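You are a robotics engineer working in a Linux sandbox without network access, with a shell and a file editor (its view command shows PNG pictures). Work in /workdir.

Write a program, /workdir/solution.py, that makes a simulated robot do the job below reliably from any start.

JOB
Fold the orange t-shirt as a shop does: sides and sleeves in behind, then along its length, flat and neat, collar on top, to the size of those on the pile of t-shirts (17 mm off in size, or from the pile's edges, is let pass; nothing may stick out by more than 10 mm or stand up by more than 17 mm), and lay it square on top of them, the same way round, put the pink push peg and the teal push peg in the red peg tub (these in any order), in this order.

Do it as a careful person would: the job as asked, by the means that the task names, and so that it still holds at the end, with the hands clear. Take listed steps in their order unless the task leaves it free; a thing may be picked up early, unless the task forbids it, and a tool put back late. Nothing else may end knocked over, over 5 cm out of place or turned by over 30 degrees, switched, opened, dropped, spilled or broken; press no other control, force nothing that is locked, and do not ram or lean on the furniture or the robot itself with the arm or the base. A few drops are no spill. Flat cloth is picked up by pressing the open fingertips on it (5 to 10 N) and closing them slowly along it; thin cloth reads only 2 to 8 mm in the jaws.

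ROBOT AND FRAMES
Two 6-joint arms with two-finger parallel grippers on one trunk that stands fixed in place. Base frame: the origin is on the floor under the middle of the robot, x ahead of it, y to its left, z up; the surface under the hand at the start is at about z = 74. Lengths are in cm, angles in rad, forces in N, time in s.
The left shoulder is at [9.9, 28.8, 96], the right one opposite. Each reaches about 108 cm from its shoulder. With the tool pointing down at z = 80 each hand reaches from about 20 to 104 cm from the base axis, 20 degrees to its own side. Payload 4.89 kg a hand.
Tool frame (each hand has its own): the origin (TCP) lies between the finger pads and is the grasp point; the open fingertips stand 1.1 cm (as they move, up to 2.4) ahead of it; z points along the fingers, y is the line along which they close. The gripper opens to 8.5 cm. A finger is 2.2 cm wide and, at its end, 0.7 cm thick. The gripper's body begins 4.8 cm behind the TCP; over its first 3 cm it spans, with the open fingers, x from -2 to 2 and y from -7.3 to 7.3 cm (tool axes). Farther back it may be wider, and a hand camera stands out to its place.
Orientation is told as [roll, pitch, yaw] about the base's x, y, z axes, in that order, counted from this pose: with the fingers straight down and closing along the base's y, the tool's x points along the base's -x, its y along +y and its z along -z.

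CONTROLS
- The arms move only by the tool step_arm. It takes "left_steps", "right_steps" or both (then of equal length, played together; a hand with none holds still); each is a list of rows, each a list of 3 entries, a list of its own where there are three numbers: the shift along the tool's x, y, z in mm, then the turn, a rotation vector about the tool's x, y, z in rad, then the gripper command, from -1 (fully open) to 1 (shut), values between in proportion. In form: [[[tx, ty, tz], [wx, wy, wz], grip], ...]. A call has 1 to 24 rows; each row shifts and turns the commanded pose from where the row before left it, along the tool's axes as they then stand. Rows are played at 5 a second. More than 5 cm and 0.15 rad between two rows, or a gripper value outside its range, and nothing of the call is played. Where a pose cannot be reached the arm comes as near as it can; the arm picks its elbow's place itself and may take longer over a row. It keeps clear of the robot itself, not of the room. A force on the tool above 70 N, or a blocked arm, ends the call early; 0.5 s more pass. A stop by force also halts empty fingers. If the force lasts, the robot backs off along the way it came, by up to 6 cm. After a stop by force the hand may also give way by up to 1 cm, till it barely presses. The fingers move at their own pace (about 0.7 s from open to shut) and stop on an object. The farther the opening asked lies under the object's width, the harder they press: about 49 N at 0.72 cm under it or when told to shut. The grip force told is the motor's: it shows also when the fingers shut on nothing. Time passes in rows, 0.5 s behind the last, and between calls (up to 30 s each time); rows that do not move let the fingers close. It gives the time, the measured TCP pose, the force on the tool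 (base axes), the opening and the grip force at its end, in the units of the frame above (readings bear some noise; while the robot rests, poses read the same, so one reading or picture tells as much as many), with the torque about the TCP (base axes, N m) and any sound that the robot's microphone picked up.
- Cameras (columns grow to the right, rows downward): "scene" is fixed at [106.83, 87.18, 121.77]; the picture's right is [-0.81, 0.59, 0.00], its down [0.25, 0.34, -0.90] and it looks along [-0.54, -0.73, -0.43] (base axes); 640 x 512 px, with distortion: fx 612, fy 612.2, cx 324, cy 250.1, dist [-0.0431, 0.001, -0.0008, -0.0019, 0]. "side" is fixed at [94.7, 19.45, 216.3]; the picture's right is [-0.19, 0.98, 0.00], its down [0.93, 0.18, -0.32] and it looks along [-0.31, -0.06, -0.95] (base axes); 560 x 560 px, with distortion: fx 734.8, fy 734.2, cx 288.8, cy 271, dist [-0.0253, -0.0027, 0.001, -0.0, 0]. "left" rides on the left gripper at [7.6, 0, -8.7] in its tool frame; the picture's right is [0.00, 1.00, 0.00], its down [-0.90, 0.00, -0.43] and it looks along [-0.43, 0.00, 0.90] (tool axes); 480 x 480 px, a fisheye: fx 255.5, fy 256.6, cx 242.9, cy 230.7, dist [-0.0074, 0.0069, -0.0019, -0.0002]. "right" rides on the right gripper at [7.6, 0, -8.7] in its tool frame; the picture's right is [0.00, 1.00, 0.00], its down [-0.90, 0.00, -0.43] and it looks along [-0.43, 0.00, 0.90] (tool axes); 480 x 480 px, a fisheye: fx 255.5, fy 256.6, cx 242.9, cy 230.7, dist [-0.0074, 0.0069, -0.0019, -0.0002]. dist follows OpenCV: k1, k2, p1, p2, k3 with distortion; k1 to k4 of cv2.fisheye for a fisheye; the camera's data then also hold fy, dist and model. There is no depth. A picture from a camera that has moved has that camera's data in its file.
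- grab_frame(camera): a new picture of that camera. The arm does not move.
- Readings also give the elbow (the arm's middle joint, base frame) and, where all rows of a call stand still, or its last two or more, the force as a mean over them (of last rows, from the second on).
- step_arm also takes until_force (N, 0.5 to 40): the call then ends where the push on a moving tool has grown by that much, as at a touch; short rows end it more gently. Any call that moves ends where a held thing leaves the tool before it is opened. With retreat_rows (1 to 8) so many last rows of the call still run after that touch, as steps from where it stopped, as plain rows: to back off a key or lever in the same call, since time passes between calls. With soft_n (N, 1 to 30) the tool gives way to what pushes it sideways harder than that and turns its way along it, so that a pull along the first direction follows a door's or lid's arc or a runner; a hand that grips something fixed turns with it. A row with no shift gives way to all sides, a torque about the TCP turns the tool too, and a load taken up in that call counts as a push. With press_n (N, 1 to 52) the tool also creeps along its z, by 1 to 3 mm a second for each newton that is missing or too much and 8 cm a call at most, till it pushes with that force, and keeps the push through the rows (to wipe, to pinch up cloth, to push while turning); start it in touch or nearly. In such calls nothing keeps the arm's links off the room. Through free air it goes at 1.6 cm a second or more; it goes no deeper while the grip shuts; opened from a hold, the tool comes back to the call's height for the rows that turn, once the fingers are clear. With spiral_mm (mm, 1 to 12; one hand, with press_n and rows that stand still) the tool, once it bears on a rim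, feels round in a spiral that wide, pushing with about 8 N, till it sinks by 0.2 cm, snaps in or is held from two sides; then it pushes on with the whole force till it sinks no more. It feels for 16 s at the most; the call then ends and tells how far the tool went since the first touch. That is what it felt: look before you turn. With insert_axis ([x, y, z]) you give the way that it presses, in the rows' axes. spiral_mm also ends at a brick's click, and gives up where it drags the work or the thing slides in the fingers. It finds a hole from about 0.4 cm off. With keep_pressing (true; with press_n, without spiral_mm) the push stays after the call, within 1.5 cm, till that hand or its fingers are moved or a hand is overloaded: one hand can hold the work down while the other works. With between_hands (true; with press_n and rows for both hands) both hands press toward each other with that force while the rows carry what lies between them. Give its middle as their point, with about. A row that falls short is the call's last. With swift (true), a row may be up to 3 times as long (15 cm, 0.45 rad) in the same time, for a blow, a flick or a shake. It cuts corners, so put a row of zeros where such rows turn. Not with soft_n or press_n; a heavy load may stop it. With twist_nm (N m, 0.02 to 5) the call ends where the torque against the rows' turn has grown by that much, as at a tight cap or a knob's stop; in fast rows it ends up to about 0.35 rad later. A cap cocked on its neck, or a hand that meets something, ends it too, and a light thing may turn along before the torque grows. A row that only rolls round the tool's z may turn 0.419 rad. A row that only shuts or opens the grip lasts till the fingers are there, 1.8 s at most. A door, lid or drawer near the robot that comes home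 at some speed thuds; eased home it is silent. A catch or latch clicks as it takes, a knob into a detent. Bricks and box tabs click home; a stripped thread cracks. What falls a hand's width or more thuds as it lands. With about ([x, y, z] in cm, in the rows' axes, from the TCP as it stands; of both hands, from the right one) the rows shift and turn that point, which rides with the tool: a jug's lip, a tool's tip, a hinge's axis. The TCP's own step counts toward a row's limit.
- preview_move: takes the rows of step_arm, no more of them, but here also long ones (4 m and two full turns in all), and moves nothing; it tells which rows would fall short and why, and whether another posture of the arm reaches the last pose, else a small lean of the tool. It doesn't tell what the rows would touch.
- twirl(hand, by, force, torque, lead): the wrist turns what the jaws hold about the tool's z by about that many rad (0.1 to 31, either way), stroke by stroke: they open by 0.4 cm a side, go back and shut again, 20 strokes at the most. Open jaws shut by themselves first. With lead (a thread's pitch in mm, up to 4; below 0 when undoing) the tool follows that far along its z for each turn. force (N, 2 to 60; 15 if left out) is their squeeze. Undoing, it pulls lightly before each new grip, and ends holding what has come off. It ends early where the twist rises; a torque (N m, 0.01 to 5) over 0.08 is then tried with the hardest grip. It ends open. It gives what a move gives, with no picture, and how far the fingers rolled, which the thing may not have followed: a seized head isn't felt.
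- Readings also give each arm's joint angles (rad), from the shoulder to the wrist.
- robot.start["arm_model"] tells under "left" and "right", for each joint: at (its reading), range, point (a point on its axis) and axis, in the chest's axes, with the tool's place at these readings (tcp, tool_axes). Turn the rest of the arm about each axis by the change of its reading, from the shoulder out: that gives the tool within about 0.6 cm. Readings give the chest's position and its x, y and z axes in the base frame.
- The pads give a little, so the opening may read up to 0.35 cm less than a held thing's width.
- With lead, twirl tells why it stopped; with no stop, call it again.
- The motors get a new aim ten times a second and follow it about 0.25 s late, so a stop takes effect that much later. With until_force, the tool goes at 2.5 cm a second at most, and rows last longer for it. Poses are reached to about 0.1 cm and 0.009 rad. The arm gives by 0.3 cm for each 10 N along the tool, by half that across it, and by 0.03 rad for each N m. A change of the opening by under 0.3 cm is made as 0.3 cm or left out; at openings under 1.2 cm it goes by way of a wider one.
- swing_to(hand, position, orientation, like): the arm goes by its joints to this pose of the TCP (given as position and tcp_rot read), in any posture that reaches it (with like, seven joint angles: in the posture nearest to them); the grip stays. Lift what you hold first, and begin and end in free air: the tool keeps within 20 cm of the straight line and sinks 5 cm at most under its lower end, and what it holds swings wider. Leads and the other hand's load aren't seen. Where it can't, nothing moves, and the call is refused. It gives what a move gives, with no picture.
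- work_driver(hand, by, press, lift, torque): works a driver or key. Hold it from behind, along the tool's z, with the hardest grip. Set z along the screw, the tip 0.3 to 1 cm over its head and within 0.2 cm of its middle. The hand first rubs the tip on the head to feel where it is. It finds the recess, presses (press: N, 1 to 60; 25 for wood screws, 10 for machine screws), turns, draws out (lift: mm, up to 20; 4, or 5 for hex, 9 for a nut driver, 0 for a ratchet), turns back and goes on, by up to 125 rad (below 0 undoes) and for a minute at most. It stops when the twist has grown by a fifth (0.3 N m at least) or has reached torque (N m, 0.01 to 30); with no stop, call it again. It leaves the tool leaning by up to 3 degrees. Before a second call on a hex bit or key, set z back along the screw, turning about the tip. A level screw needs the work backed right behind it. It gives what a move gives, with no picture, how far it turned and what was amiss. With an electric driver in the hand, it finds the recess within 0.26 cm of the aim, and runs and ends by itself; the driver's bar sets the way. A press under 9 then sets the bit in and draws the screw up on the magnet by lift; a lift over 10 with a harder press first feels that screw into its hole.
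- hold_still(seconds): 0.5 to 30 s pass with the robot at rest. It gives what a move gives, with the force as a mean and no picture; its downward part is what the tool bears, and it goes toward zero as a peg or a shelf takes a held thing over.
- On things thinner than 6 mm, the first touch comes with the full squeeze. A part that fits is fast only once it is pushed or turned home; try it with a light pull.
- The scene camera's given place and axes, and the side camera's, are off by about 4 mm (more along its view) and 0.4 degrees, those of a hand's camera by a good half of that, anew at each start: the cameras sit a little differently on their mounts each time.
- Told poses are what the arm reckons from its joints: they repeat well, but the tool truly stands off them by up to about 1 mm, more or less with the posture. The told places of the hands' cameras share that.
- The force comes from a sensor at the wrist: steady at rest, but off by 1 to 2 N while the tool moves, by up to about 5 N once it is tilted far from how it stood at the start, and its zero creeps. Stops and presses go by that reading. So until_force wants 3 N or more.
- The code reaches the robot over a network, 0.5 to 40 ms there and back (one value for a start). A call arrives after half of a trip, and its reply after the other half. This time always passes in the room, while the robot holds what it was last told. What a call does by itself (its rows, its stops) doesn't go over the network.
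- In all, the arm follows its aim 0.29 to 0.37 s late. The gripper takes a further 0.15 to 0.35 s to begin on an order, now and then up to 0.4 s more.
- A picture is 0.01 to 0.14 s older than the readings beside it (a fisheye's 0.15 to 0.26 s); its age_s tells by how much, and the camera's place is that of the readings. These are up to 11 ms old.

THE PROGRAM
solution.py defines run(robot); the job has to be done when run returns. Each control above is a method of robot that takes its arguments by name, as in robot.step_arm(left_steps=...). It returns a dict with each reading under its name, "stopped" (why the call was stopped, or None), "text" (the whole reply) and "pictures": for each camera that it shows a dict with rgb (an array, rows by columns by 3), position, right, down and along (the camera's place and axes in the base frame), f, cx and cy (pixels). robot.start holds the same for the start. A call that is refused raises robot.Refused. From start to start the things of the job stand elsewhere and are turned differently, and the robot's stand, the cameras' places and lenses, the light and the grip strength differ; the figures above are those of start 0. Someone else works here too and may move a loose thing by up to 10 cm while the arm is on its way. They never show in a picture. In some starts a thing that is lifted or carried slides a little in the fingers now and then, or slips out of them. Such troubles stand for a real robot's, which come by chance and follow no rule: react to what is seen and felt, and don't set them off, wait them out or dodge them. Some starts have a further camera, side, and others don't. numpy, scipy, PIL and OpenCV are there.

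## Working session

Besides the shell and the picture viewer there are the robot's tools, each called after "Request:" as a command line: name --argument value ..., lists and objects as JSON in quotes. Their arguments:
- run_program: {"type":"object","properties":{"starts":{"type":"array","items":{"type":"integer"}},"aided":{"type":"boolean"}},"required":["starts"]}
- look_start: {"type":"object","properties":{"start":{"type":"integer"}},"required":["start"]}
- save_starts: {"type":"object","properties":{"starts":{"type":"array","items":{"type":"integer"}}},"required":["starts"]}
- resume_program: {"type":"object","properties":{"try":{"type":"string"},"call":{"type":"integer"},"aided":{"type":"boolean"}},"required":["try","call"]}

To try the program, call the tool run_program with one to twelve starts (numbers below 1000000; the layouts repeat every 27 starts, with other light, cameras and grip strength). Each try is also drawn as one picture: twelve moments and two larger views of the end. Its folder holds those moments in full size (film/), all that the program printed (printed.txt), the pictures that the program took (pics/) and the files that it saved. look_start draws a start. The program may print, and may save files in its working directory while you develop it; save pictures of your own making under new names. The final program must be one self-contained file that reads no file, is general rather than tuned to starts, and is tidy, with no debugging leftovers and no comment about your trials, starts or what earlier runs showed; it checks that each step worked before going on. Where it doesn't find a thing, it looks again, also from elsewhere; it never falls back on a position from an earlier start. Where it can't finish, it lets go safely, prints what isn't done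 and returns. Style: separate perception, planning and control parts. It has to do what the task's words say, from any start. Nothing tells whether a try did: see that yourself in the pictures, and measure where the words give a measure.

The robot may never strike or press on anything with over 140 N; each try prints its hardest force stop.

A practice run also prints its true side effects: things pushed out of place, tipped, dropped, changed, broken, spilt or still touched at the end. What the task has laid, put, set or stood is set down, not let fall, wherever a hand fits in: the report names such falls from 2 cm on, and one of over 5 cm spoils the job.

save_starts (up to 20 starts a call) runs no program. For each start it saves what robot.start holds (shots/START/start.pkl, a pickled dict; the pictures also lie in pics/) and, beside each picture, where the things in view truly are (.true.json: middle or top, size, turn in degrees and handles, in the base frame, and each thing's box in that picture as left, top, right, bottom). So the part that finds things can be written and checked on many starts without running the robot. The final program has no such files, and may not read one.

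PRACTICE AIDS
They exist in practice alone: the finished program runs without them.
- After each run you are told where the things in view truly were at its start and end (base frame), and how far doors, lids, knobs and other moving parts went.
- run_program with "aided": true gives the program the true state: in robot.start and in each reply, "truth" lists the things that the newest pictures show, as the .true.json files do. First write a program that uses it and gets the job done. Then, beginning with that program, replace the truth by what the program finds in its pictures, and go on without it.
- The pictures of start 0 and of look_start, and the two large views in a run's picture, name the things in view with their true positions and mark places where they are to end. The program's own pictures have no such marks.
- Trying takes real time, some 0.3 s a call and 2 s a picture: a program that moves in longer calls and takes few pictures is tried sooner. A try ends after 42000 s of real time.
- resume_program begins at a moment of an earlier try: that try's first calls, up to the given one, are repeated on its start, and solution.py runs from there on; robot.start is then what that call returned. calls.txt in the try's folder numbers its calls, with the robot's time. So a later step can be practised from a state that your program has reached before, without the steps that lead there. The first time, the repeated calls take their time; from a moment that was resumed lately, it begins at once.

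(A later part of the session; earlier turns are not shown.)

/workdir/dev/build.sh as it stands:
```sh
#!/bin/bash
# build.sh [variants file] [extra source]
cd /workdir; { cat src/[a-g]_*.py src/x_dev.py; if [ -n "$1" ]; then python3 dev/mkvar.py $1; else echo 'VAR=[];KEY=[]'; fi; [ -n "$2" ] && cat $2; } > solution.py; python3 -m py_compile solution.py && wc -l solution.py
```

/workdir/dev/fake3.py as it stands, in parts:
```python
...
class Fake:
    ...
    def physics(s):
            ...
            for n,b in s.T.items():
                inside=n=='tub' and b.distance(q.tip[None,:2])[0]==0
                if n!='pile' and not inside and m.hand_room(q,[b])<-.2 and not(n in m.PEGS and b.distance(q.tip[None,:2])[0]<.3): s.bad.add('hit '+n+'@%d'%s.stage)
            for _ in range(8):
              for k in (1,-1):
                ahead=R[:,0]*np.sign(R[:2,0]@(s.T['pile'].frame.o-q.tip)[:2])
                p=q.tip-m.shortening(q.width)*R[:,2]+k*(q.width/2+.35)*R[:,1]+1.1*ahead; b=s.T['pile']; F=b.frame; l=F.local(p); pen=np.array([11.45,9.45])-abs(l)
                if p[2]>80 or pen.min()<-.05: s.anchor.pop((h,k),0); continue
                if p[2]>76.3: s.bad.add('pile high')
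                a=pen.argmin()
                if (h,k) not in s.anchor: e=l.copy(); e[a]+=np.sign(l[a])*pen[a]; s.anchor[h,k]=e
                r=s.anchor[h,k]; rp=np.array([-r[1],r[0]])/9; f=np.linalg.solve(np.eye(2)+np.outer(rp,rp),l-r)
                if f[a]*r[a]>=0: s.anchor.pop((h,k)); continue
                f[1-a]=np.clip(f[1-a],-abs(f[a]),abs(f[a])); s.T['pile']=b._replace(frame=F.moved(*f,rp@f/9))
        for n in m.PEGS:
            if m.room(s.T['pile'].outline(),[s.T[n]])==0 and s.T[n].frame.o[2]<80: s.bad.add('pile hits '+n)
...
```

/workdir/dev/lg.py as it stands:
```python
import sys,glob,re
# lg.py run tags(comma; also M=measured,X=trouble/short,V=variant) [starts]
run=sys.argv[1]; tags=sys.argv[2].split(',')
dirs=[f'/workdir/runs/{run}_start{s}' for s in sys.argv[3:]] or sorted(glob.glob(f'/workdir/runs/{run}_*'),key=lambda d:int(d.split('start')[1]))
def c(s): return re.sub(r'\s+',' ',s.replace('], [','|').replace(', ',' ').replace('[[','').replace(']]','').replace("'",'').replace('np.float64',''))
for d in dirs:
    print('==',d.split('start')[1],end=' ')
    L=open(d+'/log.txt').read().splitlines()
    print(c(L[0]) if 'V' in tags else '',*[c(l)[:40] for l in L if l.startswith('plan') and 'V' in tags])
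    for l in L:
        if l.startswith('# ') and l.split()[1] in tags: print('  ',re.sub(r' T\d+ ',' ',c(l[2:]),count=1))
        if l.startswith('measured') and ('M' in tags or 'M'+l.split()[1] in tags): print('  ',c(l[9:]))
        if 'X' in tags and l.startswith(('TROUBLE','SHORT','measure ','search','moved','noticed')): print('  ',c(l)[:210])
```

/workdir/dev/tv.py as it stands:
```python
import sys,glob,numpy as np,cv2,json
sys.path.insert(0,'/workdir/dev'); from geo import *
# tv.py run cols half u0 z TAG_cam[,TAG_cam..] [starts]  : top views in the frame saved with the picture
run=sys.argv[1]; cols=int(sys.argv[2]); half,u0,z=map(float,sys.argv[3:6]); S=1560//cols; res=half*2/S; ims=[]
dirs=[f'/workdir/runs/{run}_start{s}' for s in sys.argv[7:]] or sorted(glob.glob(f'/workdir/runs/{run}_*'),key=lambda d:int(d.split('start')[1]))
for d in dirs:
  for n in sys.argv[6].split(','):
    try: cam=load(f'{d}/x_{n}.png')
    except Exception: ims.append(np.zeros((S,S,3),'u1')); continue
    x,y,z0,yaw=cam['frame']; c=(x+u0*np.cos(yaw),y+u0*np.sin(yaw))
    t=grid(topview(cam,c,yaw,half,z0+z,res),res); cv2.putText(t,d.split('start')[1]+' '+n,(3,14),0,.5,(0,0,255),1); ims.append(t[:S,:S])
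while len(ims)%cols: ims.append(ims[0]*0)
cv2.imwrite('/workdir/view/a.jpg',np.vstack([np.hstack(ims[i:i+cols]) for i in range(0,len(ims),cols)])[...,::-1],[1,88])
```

```bash
cd /workdir; sed "s/if p\[2\]>76.3: s.bad.add('pile high')/if p[2]>76.3: s.bad.add('pile high'); print(h,q,l,p,s.n)/" dev/fake3.py > /tmp/f4.py; python3 /tmp/f4.py 15 | head
```

```text
right Pose(tip=array([ 81.69, -42.47,  74.3 ]), yaw=-0.18275417937145155, tilt=array([-0.42,  0.21,  0.  ]), width=8.5) [11.32  3.11] [ 82.19 -38.13  76.52] 47
right Pose(tip=array([ 81.34, -42.41,  74.3 ]), yaw=-0.18275417937145155, tilt=array([-0.42,  0.21,  0.  ]), width=8.5) [11.29  3.1 ] [ 81.84 -38.06  76.52] 47
right Pose(tip=array([ 81.  , -42.35,  74.3 ]), yaw=-0.18275417937145155, tilt=array([-0.42,  0.21,  0.  ]), width=8.5) [11.26  3.1 ] [ 81.5  -38.    76.52] 47
right Pose(tip=array([ 80.65, -42.28,  74.3 ]), yaw=-0.18275417937145155, tilt=array([-0.42,  0.21,  0.  ]), width=8.5) [11.24  3.1 ] [ 81.16 -37.93  76.52] 47
right Pose(tip=array([ 80.31, -42.22,  74.3 ]), yaw=-0.18275417937145155, tilt=array([-0.42,  0.21,  0.  ]), width=8.5) [11.23  3.09] [ 80.81 -37.87  76.52] 47
right Pose(tip=array([ 79.96, -42.16,  74.3 ]), yaw=-0.18275417937145155, tilt=array([-0.42,  0.21,  0.  ]), width=8.5) [11.22  3.09] [ 80.47 -37.81  76.52] 47
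right Pose(tip=array([ 79.62, -42.09,  74.3 ]), yaw=-0.18275417937145155, tilt=array([-0.42,  0.21,  0.  ]), width=8.5) [11.22  3.08] [ 80.12 -37.74  76.52] 47
right Pose(tip=array([ 79.27, -42.03,  74.3 ]), yaw=-0.18275417937145155, tilt=array([-0.42,  0.21,  0.  ]), width=8.5) [11.22  3.08] [ 79.78 -37.68  76.52] 47
right Pose(tip=array([ 78.92, -41.96,  74.3 ]), yaw=-0.18275417937145155, tilt=array([-0.42,  0.21,  0.  ]), width=8.5) [11.2   3.07] [ 79.42 -37.61  76.52] 47
right Pose(tip=array([ 78.56, -41.9 ,  74.3 ]), yaw=-0.18275417937145155, tilt=array([-0.42,  0.21,  0.  ]), width=8.5) [11.2   3.07] [ 79.07 -37.55  76.52] 47
```

```bash
cd /workdir; dev/build.sh dev/v20.txt; tail -2 solution.py | cut -c1-400
```

```text
1492 solution.py
VAR= [(31, {'A': {'on': 37.2}}), (35, {'A': {'on': 37.2}}), (37, {'A': {'on': 37.2}}), (41, {'A': {'on': 37.2}}), (42, {'A': {'on': 37.2}}), (43, {'A': {'on': 37.2}}), (45, {'C': {'hem': 0.5}, 'T': {'bite': 1.1}}), (46, {'C': {'hem': 0.5}, 'T': {'bite': 1.1}}), (50, {'C': {'hem': 0.5}, 'T': {'bite': 1.1}}), (52, {'C': {'hem': 0.5}, 'T': {'bite': 1.1}}), (53, {'C': {'hem': 0.5}, 'T': {'bite': 1.1}}
KEY= [(59.11, 25.96), (56.74, 41.78), (57.04, 32.85), (51.05, 34.28), (54.84, 45.11), (53.43, 40.48), (64.27, 30.1), (61.5, 32.87), (51.06, 42.17), (63.97, 37.31), (67.56, 34.03), (63.39, 33.44)]
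```

Request:
run_program --starts '[31,35,37,41,42,43,45,46,50,52,53,63]' --aided true

```text
start 31: the program ran to its end; ended at 280 s after 198 calls; force stops 0; side effects: none; picture: runs/021_start31/film.png
truly, at the start (base frame, cm): orange t-shirt middle [84.6, -8.6, 74.2], its own corners (two of the hem, then the upper outer ends) [[58.9, 3.8, 74.2], [64.7, -29.0, 74.2], [100.2, -31.5, 74.3], [91.5, 18.2, 74.3]], the middle of its top edge [104.6, -5.1, 74.2], 100% lying open; pink push peg middle [70.5, 17.0, 74.8], turned 79.0 degrees; red peg tub top [75.7, 36.3, 74.4], turned -118.0 degrees; teal push peg middle [61.2, -39.6, 74.8], turned 18.0 degrees; red peg tub middle [75.7, 36.3, 76.5], turned -118.0 degrees
truly, at the end (base frame, cm): orange t-shirt middle [80.2, -44.5, 81.3], its own corners (two of the hem, then the upper outer ends) [[87.7, -44.7, 81.1], [85.5, -51.9, 81.1], [81.5, -41.0, 81.5], [82.8, -50.4, 82.2]], the middle of its top edge [89.6, -49.2, 81.2], 29% lying open; pink push peg middle [73.2, 36.9, 75.2], turned -121.0 degrees; red peg tub top [75.7, 36.3, 74.4], turned -118.0 degrees; teal push peg middle [77.2, 35.4, 75.2], turned 61.0 degrees; folded blue t-shirt middle [81.3, -45.0, 79.2], turned -106.0 degrees; folded yellow t-shirt middle [81.9, -44.9, 77.1], turned -105.0 degrees; red peg tub middle [75.7, 36.3, 76.5], turned -118.0 degrees; folded green t-shirt middle [81.6, -44.6, 75.0], turned -107.0 degrees

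start 35: the program ran to its end; ended at 308 s after 216 calls; force stops 0; side effects: none; picture: runs/021_start35/film.png
truly, at the start (base frame, cm): orange t-shirt middle [78.6, 5.1, 74.2], its own corners (two of the hem, then the upper outer ends) [[53.6, 18.8, 74.2], [57.6, -14.3, 74.2], [93.1, -18.6, 74.3], [86.9, 31.5, 74.3]], the middle of its top edge [98.7, 7.5, 74.2], 100% lying open; pink push peg middle [61.7, 38.4, 74.8], turned 156.0 degrees; red peg tub top [76.6, 45.1, 74.4], turned -90.0 degrees; teal push peg middle [61.8, -27.9, 74.8], turned -18.0 degrees; red peg tub middle [76.6, 45.1, 76.5], turned -90.0 degrees
truly, at the end (base frame, cm): orange t-shirt middle [84.0, -34.1, 81.4], its own corners (two of the hem, then the upper outer ends) [[91.2, -30.5, 80.9], [91.7, -34.9, 81.2], [87.3, -28.5, 81.2], [88.9, -38.7, 82.3]], the middle of its top edge [95.4, -33.5, 80.4], 27% lying open; pink push peg middle [74.7, 45.2, 75.2], turned -90.0 degrees; red peg tub top [76.6, 45.1, 74.4], turned -90.0 degrees; teal push peg middle [78.5, 45.7, 75.2], turned 90.0 degrees; red peg tub middle [76.6, 45.1, 76.5], turned -90.0 degrees

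start 37: the program ran to its end; ended at 328 s after 230 calls; force stops 0; side effects: none; picture: runs/021_start37/film.png
truly, at the start (base frame, cm): orange t-shirt middle [80.5, 4.9, 74.2], its own corners (two of the hem, then the upper outer ends) [[57.6, 21.9, 74.2], [57.1, -11.4, 74.2], [91.6, -20.5, 74.3], [92.3, 29.9, 74.3]], the middle of its top edge [100.8, 4.6, 74.2], 100% lying open; pink push peg middle [65.1, 48.5, 74.8], turned -54.0 degrees; red peg tub top [81.0, 45.9, 74.4], turned -76.0 degrees; teal push peg middle [54.0, -28.8, 74.8], turned -99.0 degrees; red peg tub middle [81.0, 45.9, 76.5], turned -76.0 degrees; folded blue t-shirt middle [73.7, -40.9, 79.2], turned -100.0 degrees; folded yellow t-shirt middle [74.3, -41.3, 77.1], turned -99.0 degrees; folded green t-shirt middle [73.6, -41.7, 75.0], turned -102.0 degrees
truly, at the end (base frame, cm): orange t-shirt middle [70.9, -40.6, 81.4], its own corners (two of the hem, then the upper outer ends) [[79.9, -39.0, 80.9], [78.2, -43.4, 81.6], [74.8, -37.1, 81.2], [74.3, -47.0, 82.7]], the middle of its top edge [82.6, -42.7, 80.4], 27% lying open; pink push peg middle [82.8, 45.9, 75.2], turned -76.0 degrees; red peg tub top [81.0, 45.9, 74.4], turned -76.0 degrees; teal push peg middle [79.0, 45.3, 75.2], turned 104.0 degrees; folded blue t-shirt middle [72.6, -40.6, 79.2], turned -94.0 degrees; folded yellow t-shirt middle [73.2, -40.4, 77.1], turned -93.0 degrees; folded green t-shirt middle [72.6, -41.0, 75.0], turned -95.0 degrees; red peg tub middle [81.0, 45.9, 76.5], turned -76.0 degrees

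start 41: the program ran to its end; ended at 342 s after 228 calls; force stops 0; side effects: none; picture: runs/021_start41/film.png
truly, at the start (base frame, cm): orange t-shirt middle [74.7, 6.5, 74.2], its own corners (two of the hem, then the upper outer ends) [[49.7, 20.2, 74.2], [53.8, -12.9, 74.2], [89.2, -17.2, 74.3], [83.0, 32.9, 74.3]], the middle of its top edge [94.8, 8.9, 74.2], 100% lying open; pink push peg middle [63.6, 54.6, 74.8], turned -40.0 degrees; red peg tub top [79.2, 46.5, 74.4], turned -83.0 degrees; teal push peg middle [64.3, -22.6, 74.8], turned 164.0 degrees; red peg tub middle [79.2, 46.5, 76.5], turned -83.0 degrees
truly, at the end (base frame, cm): orange t-shirt middle [78.0, -41.9, 81.3], its own corners (two of the hem, then the upper outer ends) [[85.5, -37.7, 81.0], [86.1, -41.9, 81.6], [80.4, -36.7, 81.1], [83.0, -46.6, 81.6]], the middle of its top edge [89.4, -39.7, 80.4], 27% lying open; pink push peg middle [81.1, 46.6, 75.2], turned -82.0 degrees; red peg tub top [79.2, 46.5, 74.4], turned -83.0 degrees; teal push peg middle [77.3, 46.0, 75.2], turned 98.0 degrees; folded blue t-shirt middle [79.3, -41.4, 79.2], turned -78.0 degrees; red peg tub middle [79.2, 46.5, 76.5], turned -83.0 degrees; folded yellow t-shirt middle [79.9, -40.2, 77.1], turned -77.0 degrees; folded green t-shirt middle [79.5, -40.2, 75.0], turned -79.0 degrees

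start 42: the program ran to its end; ended at 316 s after 217 calls; force stops 0; side effects: none; picture: runs/021_start42/film.png
truly, at the start (base frame, cm): orange t-shirt middle [73.6, 5.1, 74.2], its own corners (two of the hem, then the upper outer ends) [[48.6, 18.8, 74.2], [52.6, -14.3, 74.2], [88.1, -18.6, 74.3], [81.9, 31.5, 74.3]], the middle of its top edge [93.7, 7.5, 74.2], 100% lying open; pink push peg middle [61.6, 30.7, 74.8], turned -121.0 degrees; red peg tub top [80.1, 47.1, 74.4], turned -94.0 degrees; teal push peg middle [53.8, -20.4, 74.8], turned 40.0 degrees; red peg tub middle [80.1, 47.1, 76.5], turned -94.0 degrees; folded blue t-shirt middle [71.7, -39.3, 79.2], turned -103.0 degrees; folded yellow t-shirt middle [72.2, -39.5, 77.1], turned -102.0 degrees; folded green t-shirt middle [71.5, -39.8, 75.0], turned -105.0 degrees
truly, at the end (base frame, cm): orange t-shirt middle [69.8, -39.5, 81.4], its own corners (two of the hem, then the upper outer ends) [[78.8, -38.8, 81.3], [77.5, -42.0, 81.0], [74.5, -34.3, 82.0], [70.2, -43.8, 81.5]], the middle of its top edge [80.8, -41.8, 80.5], 26% lying open; pink push peg middle [78.3, 47.5, 75.2], turned -94.0 degrees; red peg tub top [80.1, 47.1, 74.4], turned -94.0 degrees; teal push peg middle [82.0, 47.0, 75.2], turned -94.0 degrees; folded blue t-shirt middle [70.5, -39.8, 79.2], turned -103.0 degrees; folded yellow t-shirt middle [71.0, -40.0, 77.1], turned -102.0 degrees; folded green t-shirt middle [70.7, -40.4, 75.0], turned -105.0 degrees; red peg tub middle [80.1, 47.1, 76.5], turned -94.0 degrees

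start 43: the program ran to its end; ended at 334 s after 235 calls; force stops 0; side effects: none; picture: runs/021_start43/film.png
truly, at the start (base frame, cm): orange t-shirt middle [79.8, 11.9, 74.2], its own corners (two of the hem, then the upper outer ends) [[55.0, 26.1, 74.2], [58.5, -7.0, 74.2], [93.8, -11.9, 74.3], [88.6, 38.2, 74.3]], the middle of its top edge [100.0, 14.1, 74.2], 100% lying open; pink push peg middle [63.7, 55.8, 74.8], turned -126.0 degrees; red peg tub top [80.5, 47.1, 74.4], turned -121.0 degrees; teal push peg middle [68.4, -16.8, 74.8], turned -146.0 degrees; folded blue t-shirt middle [79.4, -33.8, 79.2], turned -108.0 degrees; red peg tub middle [80.5, 47.1, 76.5], turned -121.0 degrees; folded yellow t-shirt middle [79.9, -33.7, 77.1], turned -107.0 degrees; folded green t-shirt middle [79.2, -34.0, 75.0], turned -109.0 degrees
truly, at the end (base frame, cm): orange t-shirt middle [76.7, -33.2, 81.3], its own corners (two of the hem, then the upper outer ends) [[85.2, -36.1, 81.4], [83.9, -39.1, 81.4], [78.4, -30.2, 81.8], [77.4, -40.3, 81.7]], the middle of its top edge [86.7, -38.0, 80.4], 27% lying open; pink push peg middle [79.0, 48.1, 75.2], turned -121.0 degrees; red peg tub top [80.5, 47.1, 74.4], turned -121.0 degrees; teal push peg middle [82.2, 46.1, 75.2], turned -121.0 degrees; red peg tub middle [80.5, 47.1, 76.5], turned -121.0 degrees; folded blue t-shirt middle [78.0, -34.0, 79.2], turned -111.0 degrees; folded yellow t-shirt middle [78.5, -33.8, 77.1], turned -110.0 degrees; folded green t-shirt middle [78.2, -34.1, 75.0], turned -112.0 degrees

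start 45: the program ran to its end; ended at 338 s after 233 calls; force stops 0; side effects: none; picture: runs/021_start45/film.png
truly, at the start (base frame, cm): orange t-shirt middle [73.6, -4.9, 74.2], its own corners (two of the hem, then the upper outer ends) [[48.6, 8.8, 74.2], [52.6, -24.3, 74.2], [88.1, -28.6, 74.3], [81.9, 21.5, 74.3]], the middle of its top edge [93.7, -2.5, 74.2], 100% lying open; pink push peg middle [59.2, 25.6, 74.8], turned -120.0 degrees; red peg tub top [76.7, 36.0, 74.4], turned -127.0 degrees; teal push peg middle [68.4, -26.1, 74.8], turned 161.0 degrees; red peg tub middle [76.7, 36.0, 76.5], turned -127.0 degrees; folded blue t-shirt middle [69.5, -47.5, 79.2], turned -82.0 degrees; folded yellow t-shirt middle [70.2, -46.4, 77.1], turned -81.0 degrees; folded green t-shirt middle [69.7, -47.1, 75.0], turned -83.0 degrees
truly, at the end (base frame, cm): orange t-shirt middle [68.1, -47.3, 81.3], its own corners (two of the hem, then the upper outer ends) [[76.5, -44.8, 81.2], [76.9, -49.0, 81.5], [69.4, -43.9, 81.4], [73.1, -52.7, 81.9]], the middle of its top edge [79.5, -45.2, 80.5], 28% lying open; pink push peg middle [75.4, 37.1, 75.2], turned -128.0 degrees; red peg tub top [76.7, 36.0, 74.4], turned -127.0 degrees; teal push peg middle [78.2, 34.4, 75.2], turned -127.0 degrees; folded blue t-shirt middle [69.0, -47.3, 79.2], turned -80.0 degrees; folded yellow t-shirt middle [69.6, -46.1, 77.1], turned -79.0 degrees; folded green t-shirt middle [69.2, -46.6, 75.0], turned -81.0 degrees; red peg tub middle [76.7, 36.0, 76.5], turned -127.0 degrees

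start 46: the program ran to its end; ended at 390 s after 270 calls; force stops 0; side effects: none; picture: runs/021_start46/film.png
truly, at the start (base frame, cm): orange t-shirt middle [78.0, 1.5, 74.2], its own corners (two of the hem, then the upper outer ends) [[52.1, 13.4, 74.2], [58.5, -19.3, 74.2], [93.9, -21.1, 74.2], [84.5, 28.5, 74.3]], the middle of its top edge [97.9, 5.4, 74.2], 100% lying open; pink push peg middle [51.2, 44.2, 74.8], turned -146.0 degrees; red peg tub top [67.1, 40.5, 74.4], turned -119.0 degrees; teal push peg middle [56.7, -41.9, 74.8], turned 52.0 degrees; red peg tub middle [67.1, 40.5, 76.5], turned -119.0 degrees; folded blue t-shirt middle [80.9, -38.6, 79.2], turned -87.0 degrees; folded yellow t-shirt middle [81.6, -37.8, 77.1], turned -86.0 degrees; folded green t-shirt middle [81.1, -38.6, 75.0], turned -89.0 degrees
truly, at the end (base frame, cm): orange t-shirt middle [79.1, -38.0, 81.8], its own corners (two of the hem, then the upper outer ends) [[85.8, -33.9, 81.1], [88.1, -41.5, 81.5], [80.9, -35.0, 81.0], [82.8, -38.7, 82.4]], the middle of its top edge [82.0, -33.9, 82.4], 23% lying open; pink push peg middle [65.8, 41.4, 75.2], turned -118.0 degrees; red peg tub top [67.5, 40.3, 74.4], turned -119.0 degrees; teal push peg middle [68.2, 39.2, 75.2], turned -115.0 degrees; red peg tub middle [67.5, 40.3, 76.5], turned -119.0 degrees; folded blue t-shirt middle [80.4, -38.7, 79.2], turned -85.0 degrees; folded yellow t-shirt middle [81.1, -37.7, 77.1], turned -84.0 degrees; folded green t-shirt middle [80.8, -37.6, 75.0], turned -85.0 degrees
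Not done well: the shirt is 17.4 cm long and lies 0.7 cm off the pile.

start 50: the program ran to its end; ended at 390 s after 257 calls; force stops 0; side effects: none; picture: runs/021_start50/film.png
truly, at the start (base frame, cm): orange t-shirt middle [74.3, 12.1, 74.2], its own corners (two of the hem, then the upper outer ends) [[49.8, 26.6, 74.2], [52.7, -6.5, 74.2], [87.9, -12.1, 74.3], [83.5, 38.2, 74.3]], the middle of its top edge [94.5, 13.8, 74.2], 100% lying open; pink push peg middle [54.7, 45.2, 74.8], turned 177.0 degrees; red peg tub top [73.6, 48.7, 74.4], turned -53.0 degrees; teal push peg middle [61.0, -16.5, 74.8], turned -178.0 degrees; red peg tub middle [73.6, 48.7, 76.5], turned -53.0 degrees
truly, at the end (base frame, cm): orange t-shirt middle [76.4, -33.3, 81.7], its own corners (two of the hem, then the upper outer ends) [[85.2, -32.1, 80.8], [72.0, -36.2, 81.1], [81.0, -31.3, 81.6], [80.6, -40.9, 80.8]], the middle of its top edge [88.6, -35.2, 80.5], 26% lying open; pink push peg middle [75.2, 50.1, 75.2], turned 127.0 degrees; red peg tub top [73.6, 48.7, 74.4], turned -53.0 degrees; teal push peg middle [72.4, 47.4, 75.2], turned 127.0 degrees; red peg tub middle [73.6, 48.7, 76.5], turned -53.0 degrees; folded blue t-shirt middle [78.4, -34.2, 79.2], turned -96.0 degrees; folded yellow t-shirt middle [79.1, -34.2, 77.1], turned -95.0 degrees; folded green t-shirt middle [78.8, -34.8, 75.0], turned -97.0 degrees

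start 52: the program ran to its end; ended at 291 s after 205 calls; force stops 0; side effects: none; picture: runs/021_start52/film.png
truly, at the start (base frame, cm): orange t-shirt middle [70.6, 2.0, 74.2], its own corners (two of the hem, then the upper outer ends) [[45.1, 14.8, 74.2], [50.3, -18.1, 74.2], [85.9, -21.1, 74.3], [78.0, 28.7, 74.3]], the middle of its top edge [90.6, 5.2, 74.2], 100% lying open; pink push peg middle [64.9, 44.3, 74.8], turned 128.0 degrees; red peg tub top [59.6, 26.4, 74.4], turned -89.0 degrees; teal push peg middle [48.1, -37.8, 74.8], turned 18.0 degrees; red peg tub middle [59.6, 26.4, 76.5], turned -89.0 degrees; folded blue t-shirt middle [68.7, -42.5, 79.2], turned -93.0 degrees; folded yellow t-shirt middle [69.2, -42.2, 77.1], turned -92.0 degrees; folded green t-shirt middle [68.6, -43.0, 75.0], turned -95.0 degrees
truly, at the end (base frame, cm): orange t-shirt middle [67.3, -41.3, 81.4], its own corners (two of the hem, then the upper outer ends) [[75.3, -40.4, 81.2], [74.6, -43.5, 81.1], [70.4, -36.6, 81.5], [70.7, -46.4, 81.7]], the middle of its top edge [78.6, -42.8, 80.4], 27% lying open; pink push peg middle [61.1, 26.2, 75.2], turned 91.0 degrees; red peg tub top [59.6, 26.3, 74.4], turned -89.0 degrees; teal push peg middle [57.3, 26.4, 75.2], turned -89.0 degrees; folded blue t-shirt middle [68.1, -41.5, 79.2], turned -96.0 degrees; folded yellow t-shirt middle [68.6, -41.4, 77.1], turned -95.0 degrees; folded green t-shirt middle [68.1, -41.9, 75.0], turned -97.0 degrees; red peg tub middle [59.6, 26.3, 76.5], turned -89.0 degrees

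start 53: the program ran to its end; ended at 309 s after 215 calls; force stops 0; side effects: none; picture: runs/021_start53/film.png
truly, at the start (base frame, cm): orange t-shirt middle [70.6, -13.0, 74.2], its own corners (two of the hem, then the upper outer ends) [[46.4, 2.0, 74.2], [48.7, -31.2, 74.2], [83.8, -37.3, 74.3], [80.3, 13.0, 74.3]], the middle of its top edge [90.8, -11.6, 74.2], 100% lying open; pink push peg middle [47.5, 28.0, 74.8], turned -21.0 degrees; red peg tub top [70.3, 28.8, 74.4], turned -90.0 degrees; teal push peg middle [49.5, -45.0, 74.8], turned 74.0 degrees; red peg tub middle [70.3, 28.8, 76.5], turned -90.0 degrees; folded blue t-shirt middle [68.1, -55.5, 79.2], turned -77.0 degrees; folded yellow t-shirt middle [68.7, -54.6, 77.1], turned -76.0 degrees; folded green t-shirt middle [68.3, -55.1, 75.0], turned -78.0 degrees
truly, at the end (base frame, cm): orange t-shirt middle [67.0, -54.9, 81.3], its own corners (two of the hem, then the upper outer ends) [[74.8, -52.0, 81.2], [75.4, -55.8, 81.1], [69.2, -48.2, 82.0], [71.3, -58.0, 81.2]], the middle of its top edge [78.2, -52.2, 80.4], 27% lying open; pink push peg middle [68.5, 28.6, 75.2], turned -90.0 degrees; red peg tub top [70.3, 28.8, 74.4], turned -90.0 degrees; teal push peg middle [72.3, 28.5, 75.2], turned -89.0 degrees; folded blue t-shirt middle [67.7, -54.9, 79.2], turned -74.0 degrees; folded yellow t-shirt middle [68.1, -54.1, 77.1], turned -73.0 degrees; folded green t-shirt middle [67.7, -54.3, 75.0], turned -75.0 degrees; red peg tub middle [70.3, 28.8, 76.5], turned -90.0 degrees

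start 63: the program ran to its end; ended at 324 s after 221 calls; force stops 0; side effects: none; picture: runs/021_start63/film.png
truly, at the start (base frame, cm): orange t-shirt middle [81.4, -0.5, 74.2], its own corners (two of the hem, then the upper outer ends) [[55.9, 12.3, 74.2], [61.1, -20.6, 74.2], [96.7, -23.6, 74.3], [88.8, 26.2, 74.3]], the middle of its top edge [101.4, 2.6, 74.2], 100% lying open; pink push peg middle [62.9, 41.9, 74.8], turned 11.0 degrees; red peg tub top [78.0, 37.9, 74.4], turned -97.0 degrees; teal push peg middle [67.1, -23.3, 74.8], turned 24.0 degrees; red peg tub middle [78.0, 37.9, 76.5], turned -97.0 degrees
truly, at the end (base frame, cm): orange t-shirt middle [77.0, -46.5, 81.4], its own corners (two of the hem, then the upper outer ends) [[84.6, -43.1, 81.4], [85.8, -47.6, 81.0], [77.2, -42.4, 81.9], [82.0, -50.7, 82.3]], the middle of its top edge [88.1, -45.4, 80.4], 27% lying open; pink push peg middle [75.8, 38.5, 75.2], turned 83.0 degrees; red peg tub top [78.0, 37.9, 74.4], turned -97.0 degrees; teal push peg middle [79.5, 37.9, 75.2], turned 83.0 degrees; folded blue t-shirt middle [78.3, -46.3, 79.2], turned -79.0 degrees; folded yellow t-shirt middle [78.9, -45.1, 77.1], turned -78.0 degrees; folded green t-shirt middle [78.6, -44.9, 75.0], turned -79.0 degrees; red peg tub middle [78.0, 37.9, 76.5], turned -97.0 degrees
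```

```bash
cd /workdir; cat > /tmp/u.sh <<'E'
python3 dev/lg.py $1 $2 $3 $4 $5 $6 $7 2>&1 | uniq | cut -c1-230
E
bash /tmp/u.sh 021 X,MT1,MT4,MN1,MN2,MS1,MS2,MS3,T4,N1,N2,S1,S2,S3 | sed 's/own.*cor /cor /' | awk '!s[$0]++'
```

```text
== 31 
   T1 0 [0.82 0.61]
   T4 cor 8.7 -6.9 1.2|8.2 8.7 0.2|-9.7 10.8 0.6|-11.7 -8.9 0.7 neck [3.7 -1.6 3.7] mid [-1.6 0.5 1.4] top 5.0 0.26
   T4 [-1.23 0.22] -1.6 len [19.93 19.68] w [20.51 19.01 17.51] pile (array([-0.06 0.29]) (-0.7))
   N1 cor 8.9 -8.5 0.3|10.3 7.9 0.0|-9.7 10.8 0.8|-11.8 -8.7 0.5 neck [9.1 -1.6 1.0] mid [-1.3 0.5 1.1] top 2.7 0.29
   N1 [-0.11 0.12] -2.6 len [22.29 22.27] w [20.15 19.3 18.46] pile (array([-0.06 0.29]) (-0.7))
== 35 
   T1 0 [0.75 0.75]
   T4 cor 7.9 -8.6 0.9|8.2 8.5 0.3|-10.2 9.2 1.0|-9.6 -8.8 1.0 neck [4.3 -1.5 4.5] mid [-0.7 0.1 1.6] top 5.2 0.24
   T4 [-0.56 0.05] -0.2 len [20.35 20.99] w [18.35 17.72 17.1 ] pile (array([ 0.3 -0.03]) (-0.7))
   N1 cor 10.9 -7.8 0.9|11.1 7.5 0.1|-9.1 9.3 1.5|-9.3 -9.0 1.3 neck [11.5 -1.2 0.2] mid [0.1 0.1 1.2] top 3.6 0.27
   N1 [1.3 0.08] -0.5 len [22.97 21.83] w [18.46 17.79 17.12] pile (array([ 0.3 -0.03]) (-0.7))
   S1 cor 9.2 -8.9 0.1|10.6 7.3 0.8|-10.0 9.1 1.1|-9.8 -9.2 0.8 neck [10.6 -1.5 0.2] mid [-0.7 -0.1 1.2] top 3.4 0.27
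   S1 [ 0.24 -0.04] -0.8 len [22.66 21.83] w [18.47 17.81 17.15] pile (array([ 0.2 -0.01]) (-0.7))
== 37 
   T1 0 [0.67 0.77]
   T4 cor 6.0 -8.9 2.3|7.2 8.8 0.6|-10.9 9.3 1.0|-10.1 -8.7 1.4 neck [2.4 -1.8 3.6] mid [-1.7 -0.0 1.5] top 5.4 0.24
   T4 [-1.68 0.1 ] 0.7 len [19.93 18.93] w [18.16 17.47 16.78] pile (array([0.36 0.13]) (-1.2))
   N1 cor 11.1 -7.1 -0.1|10.8 5.9 1.6|-10.9 9.3 1.1|-10.5 -8.7 0.9 neck [10.4 -1.5 0.2] mid [-1.4 -0.0 1.2] top 3.4 0.28
   N1 [-0.41 0.13] 0.3 len [23.09 21.75] w [17.96 17.58 17.21] pile (array([0.36 0.13]) (-1.2))
== 41 
   T1 0 [0.43 0.74]
   T4 cor 6.9 -8.7 0.5|6.4 8.5 1.7|-11.0 8.8 0.4|-11.2 -9.5 1.0 neck [2.3 -1.6 3.5] mid [-1.9 -0.3 1.4] top 5.7 0.23
   T4 [-2.44 -0.67] 2.3 len [18.09 18.89] w [18.78 18.23 17.67] pile (array([0.4 0.35]) (-0.8))
   N1 cor 11.4 -6.1 0.0|9.1 7.6 1.0|-11.1 8.7 0.6|-11.3 -9.6 0.7 neck [10.2 -0.5 0.2] mid [-1.5 -0.4 1.1] top 3.5 0.28
   N1 [-0.76 -0.66] 1.4 len [22.52 22.14] w [18.67 18.38 18.09] pile (array([0.4 0.35]) (-0.8))
   S1 cor 11.8 -5.7 0.0|9.7 8.0 0.8|-10.7 9.2 0.7|-10.4 -8.9 1.0 neck [10.6 -0.1 0.2] mid [-1.0 0.1 1.1] top 3.3 0.27
   S1 [-0.18 -0.09] 0.6 len [22.45 22.03] w [18.25 18.24 18.23] pile (array([0.4 0.35]) (-0.8))
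== 42 
   T1 0 [0.79 0.76]
   T4 cor 8.2 8.2 0.2|-10.3 8.8 1.1|-10.8 -9.1 1.0|7.8 -8.4 1.0 neck [4.2 -0.6 4.0] mid [-1.0 -0.1 1.4] top 5.9 0.24
   T4 [-0.64 -0.27] -1.6 len [19.15 19.99] w [18.97 17.42 15.87] pile (array([-0.07 -0.1 ]) (-0.8))
   N1 cor 8.2 8.2 0.2|-10.2 8.5 1.2|-10.8 -9.0 0.6|10.2 -8.6 1.1 neck [10.4 -0.1 0.2] mid [-0.7 -0.1 1.2] top 3.9 0.26
   N1 [ 0.47 -0.28] -2.3 len [22.25 21.99] w [18.64 17.84 17.04] pile (array([-0.07 -0.1 ]) (-0.8))
   S1 cor 9.1 7.1 1.9|-10.5 8.5 1.0|-10.8 -9.0 0.6|10.1 -8.3 1.1 neck [10.4 0.2 0.3] mid [-0.8 -0.0 1.2] top 4.0 0.26
   S1 [ 0.22 -0.19] -1.4 len [21.89 21.98] w [18.74 17.84 16.95] pile (array([-0.07 -0.1 ]) (-0.8))
== 43 
   noticed teal peg [ 62.38 -48.06 74. ]
   T1 0 [0.76 0.48]
   noticed teal peg [ 61.84 -48.51 74. ]
   T4 cor 9.7 8.0 0.7|-8.8 11.0 0.3|-11.7 -7.3 1.0|7.8 -7.7 1.0 neck [5.8 -0.5 4.5] mid [-1.4 0.5 1.3] top 5.3 0.25
   T4 [-0.74 0.26] -5.7 len [18.94 20.46] w [19.68 18.62 17.56] pile (array([0.03 0.22]) (0.0))
   N1 cor 11.4 6.5 1.3|-8.8 11.2 0.4|-11.6 -7.1 0.2|8.2 -8.6 1.4 neck [9.4 -1.7 0.2] mid [-1.3 0.7 1.1] top 2.8 0.28
   N1 [0.1 0.21] -6.4 len [22.8 21.31] w [18.98 18.63 18.27] pile (array([0.03 0.22]) (0.0))
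   SHORT 1.0 3 [clock: 222.0 "left joints allow a turn about the tools z of: [1.745 -4.189]" "right joints allow a turn about the tools z of: [4.538 -1.396]" stopped in row 3 (right hand): the held thing left the 
   S1 cor 10.1 8.2 1.7|-9.7 10.2 0.8|-11.3 -7.4 0.0|8.5 -8.2 1.4 neck [9.6 -0.4 0.2] mid [-1.4 0.5 1.1] top 3.1 0.27
   S1 [0.23 0.11] -1.9 len [21.3 20.32] w [18.53 18.41 18.28] pile (array([0.03 0.22]) (0.0))
== 45 
   T4 cor 9.1 -8.1 1.4|9.0 8.7 0.7|-9.5 10.8 0.7|-11.2 -7.8 1.5 neck [9.6 0.2 2.1] mid [-0.8 0.4 1.2] top 4.5 0.27
   T4 [-0.15 0.18] -4.5 len [20.54 21.71] w [19.37 18.75 18.12] pile (array([0.05 0.31]) (-1.2))
   N1 cor 9.6 -8.2 1.2|11.2 7.5 0.4|-9.4 10.7 0.7|-11.3 -7.6 1.2 neck [10.7 -0.6 0.3] mid [-0.7 0.5 1.1] top 2.7 0.28
   N1 [0.09 0.16] -4.8 len [22.41 22.11] w [19. 18.78 18.55] pile (array([0.05 0.31]) (-1.2))
   S1 cor 10.0 -7.8 1.3|10.3 8.6 0.7|-10.0 10.0 0.9|-10.5 -8.2 1.3 neck [10.7 0.3 0.3] mid [-0.7 0.4 1.1] top 2.8 0.28
   S1 [0.07 0.04] -0.7 len [22.06 21.88] w [18.85 18.75 18.65] pile (array([0.05 0.31]) (-1.2))
== 46 
   T1 0 [0.95 0.11]
   T1 1 [0.53 0.31]
   T1 2 [0.84 0.36]
   T4 cor 6.4 -7.7 0.2|5.4 9.7 0.9|-9.0 10.9 1.9|-13.5 -5.2 1.5 neck [-2.0 5.5 3.4] mid [-3.9 2.2 2.2] top 8.6 0.23
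   T4 [-3.17 0.82] -5.6 len [18.16 18.61] w [18.9 18.55 18.2 ] pile (array([0.29 0.34]) (-0.3))
   N1 cor 6.0 -8.3 0.6|5.4 9.8 0.8|-9.0 11.0 1.9|-13.4 -5.4 1.4 neck [-0.2 5.4 2.4] mid [-3.4 2.1 1.5] top 6.0 0.24
   N1 [-2.97 0.76] -3.4 len [18.09 17.91] w [19.68 18.8 17.92] pile (array([0.39 0.33]) (-1.3))
   N2 cor 6.0 -8.2 0.5|7.3 8.0 0.4|-9.0 11.1 1.9|-13.1 -5.4 1.7 neck [0.5 5.5 2.3] mid [-3.0 2.0 1.5] top 5.4 0.24
   N2 [-2.82 0.78] -5.1 len [17.81 17.91] w [20.19 18.65 17.11] pile (array([0.39 0.33]) (-1.3))
   S1 cor 8.9 -8.0 0.5|8.3 8.5 0.4|-7.4 9.5 1.8|-9.6 -7.9 2.2 neck [1.9 4.9 2.5] mid [-1.0 1.0 1.6] top 5.3 0.23
   S1 [-0.57 0.12] 3.3 len [17.53 16.68] w [18.87 18.77 18.67] pile (array([0.39 0.33]) (-0.3))
   S2 cor 8.9 -8.1 0.5|8.8 8.0 0.3|-6.7 9.8 1.8|-9.6 -7.7 1.2 neck [2.4 4.9 2.2] mid [-0.8 1.2 1.6] top 5.3 0.23
   S2 [-0.26 0.14] 1.7 len [17.39 16.57] w [18.99 18.82 18.66] pile (array([0.39 0.33]) (-1.3))
== 50 
   T1 0 [0.71 0.57]
   T4 cor 8.6 7.7 2.2|-10.4 7.4 1.6|-7.1 -6.7 0.7|8.8 -7.6 0.9 neck [4.3 -0.1 3.5] mid [-1.7 0.9 2.1] top 6.0 0.21
   T4 [-1.06 0.44] -1.1 len [20.44 20.81] w [16.56 16.78 16.99] pile (array([ 0.16 -0.23]) (0.3))
   N1 cor 9.0 9.2 0.8|-10.6 8.2 1.6|-7.6 -6.4 0.5|10.9 -8.3 0.4 neck [10.8 0.4 0.4] mid [-1.5 1.2 1.5] top 4.3 0.26
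   N1 [0.51 0.66] -1.0 len [22.36 23.54] w [15.88 17.23 18.58] pile (array([ 0.16 -0.23]) (0.3))
   SHORT 0.7 3 [clock: 248.2 "left joints allow a turn about the tools z of: [1.92 -4.189]" "right joints allow a turn about the tools z of: [4.712 -1.396]" stopped in row 3 (left hand): the held thing left the to
   S1 cor 8.4 9.2 0.8|-10.9 7.9 1.6|-6.9 -7.5 0.8|10.4 -8.7 0.4 neck [10.8 0.6 0.4] mid [-1.8 0.9 1.5] top 4.4 0.26
   S1 [1.37 0.25] 0.8 len [20.14 21.24] w [15.99 17.38 18.77] pile (array([ 0.16 -0.23]) (0.3))
   S2 cor 7.6 9.1 1.0|-11.3 8.4 1.3|-8.1 -7.2 0.9|8.6 -9.5 0.8 neck [9.6 0.1 0.3] mid [-2.7 1.0 1.5] top 4.5 0.25
   S2 [-0.97 0.24] -1.5 len [22.32 23.03] w [15.97 17.52 19.08] pile (array([ 0.16 -0.23]) (0.3))
   S3 cor 8.7 8.8 1.0|-10.6 7.8 1.7|-7.8 -7.0 0.7|10.1 -8.9 0.9 neck [10.5 -0.1 0.3] mid [-1.8 0.5 1.5] top 4.6 0.25
   S3 [-0.06 -0.24] 0.5 len [22.62 23.27] w [16.06 17.46 18.85] pile (array([ 0.16 -0.23]) (0.3))
== 52 
   T1 0 [0.72 0.76]
   T4 cor 9.7 6.6 2.8|-9.3 9.9 0.1|-11.2 -7.3 1.9|9.2 -7.2 1.9 neck [4.5 -1.0 3.8] mid [-0.8 0.3 1.5] top 6.4 0.24
   T4 [-0.29 1.01] -1.1 len [20.46 19.97] w [18.96 17.65 16.35] pile (array([-0.1 -0.61]) (-0.4))
   N1 cor 10.8 -7.9 0.7|10.9 8.3 -0.2|-9.3 9.9 0.5|-11.3 -7.2 1.4 neck [10.9 -0.6 0.2] mid [-0.5 0.4 1.1] top 2.8 0.27
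   N1 [0.64 1.08] -2.1 len [22.64 22.27] w [17.87 17.84 17.81] pile (array([-0.1 -0.61]) (-0.4))
   SHORT 0.6 3 [clock: 202.9 "left joints allow a turn about the tools z of: [2.269 -3.84]" "right joints allow a turn about the tools z of: [4.887 -1.047]" stopped in row 3 (right hand): the held thing left the t
   S1 cor 10.6 -8.7 0.7|9.7 8.4 0.7|-10.6 8.0 0.5|-11.3 -7.8 1.0 neck [10.5 -1.1 0.2] mid [-0.9 -0.5 1.2] top 3.0 0.27
   S1 [ 0.32 -0.01] -0.3 len [22.5 22.31] w [16.6 17.45 18.3 ] pile (array([-0.1 -0.61]) (-0.4))
== 53 
   T1 0 [0.76 0.81]
   T4 cor 9.4 -7.4 0.5|8.3 8.7 0.6|-10.5 8.0 1.9|-10.0 -8.5 1.4 neck [5.9 -0.0 3.2] mid [-0.5 0.2 1.4] top 5.8 0.24
   T4 [-0.18 0.12] 3.1 len [21.24 20.27] w [18.6 17.64 16.69] pile (array([ 0.11 -0.02]) (-1.2))
   N1 cor 10.7 -7.8 0.2|10.9 8.0 0.7|-10.1 8.0 0.7|-9.8 -8.5 1.4 neck [11.7 0.2 0.1] mid [-0.1 0.3 1.1] top 2.8 0.27
   N1 [0.78 0.14] 2.4 len [22.63 21.81] w [17.9 18.2 18.51] pile (array([ 0.11 -0.02]) (-1.2))
   S1 cor 9.7 -8.7 0.2|10.6 7.4 0.9|-10.1 8.3 0.5|-10.6 -8.2 1.1 neck [11.0 -0.4 0.2] mid [-0.5 0.2 1.1] top 2.8 0.27
   S1 [0.3 0.06] -0.9 len [22.36 21.82] w [18.05 18.26 18.47] pile (array([ 0.11 -0.02]) (-1.2))
== 63 
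   T1 0 [0.72 0.65]
   T4 cor 7.4 -8.9 0.6|7.7 8.7 0.3|-10.3 9.7 0.5|-10.8 -8.6 1.9 neck [4.2 -1.8 3.7] mid [-1.4 0.2 1.4] top 6.3 0.24
   T4 [-1.7 0.21] -0.6 len [19.37 18.96] w [19.58 18.33 17.09] pile (array([0.21 0.13]) (-1.3))
   N1 cor 11.7 -5.4 0.6|9.6 7.5 0.9|-10.4 9.8 0.6|-10.9 -8.5 1.6 neck [10.0 -1.0 0.4] mid [-1.2 0.2 1.2] top 2.9 0.27
   N1 [-0.33 0.23] 0.0 len [22.09 22.18] w [19.23 18.59 17.94] pile (array([0.21 0.13]) (-1.3))
```

```bash
cd /workdir; python3 dev/tv.py 021 6 15 0 1.5 T4_right,N1_right
```

```text
(no output)
```

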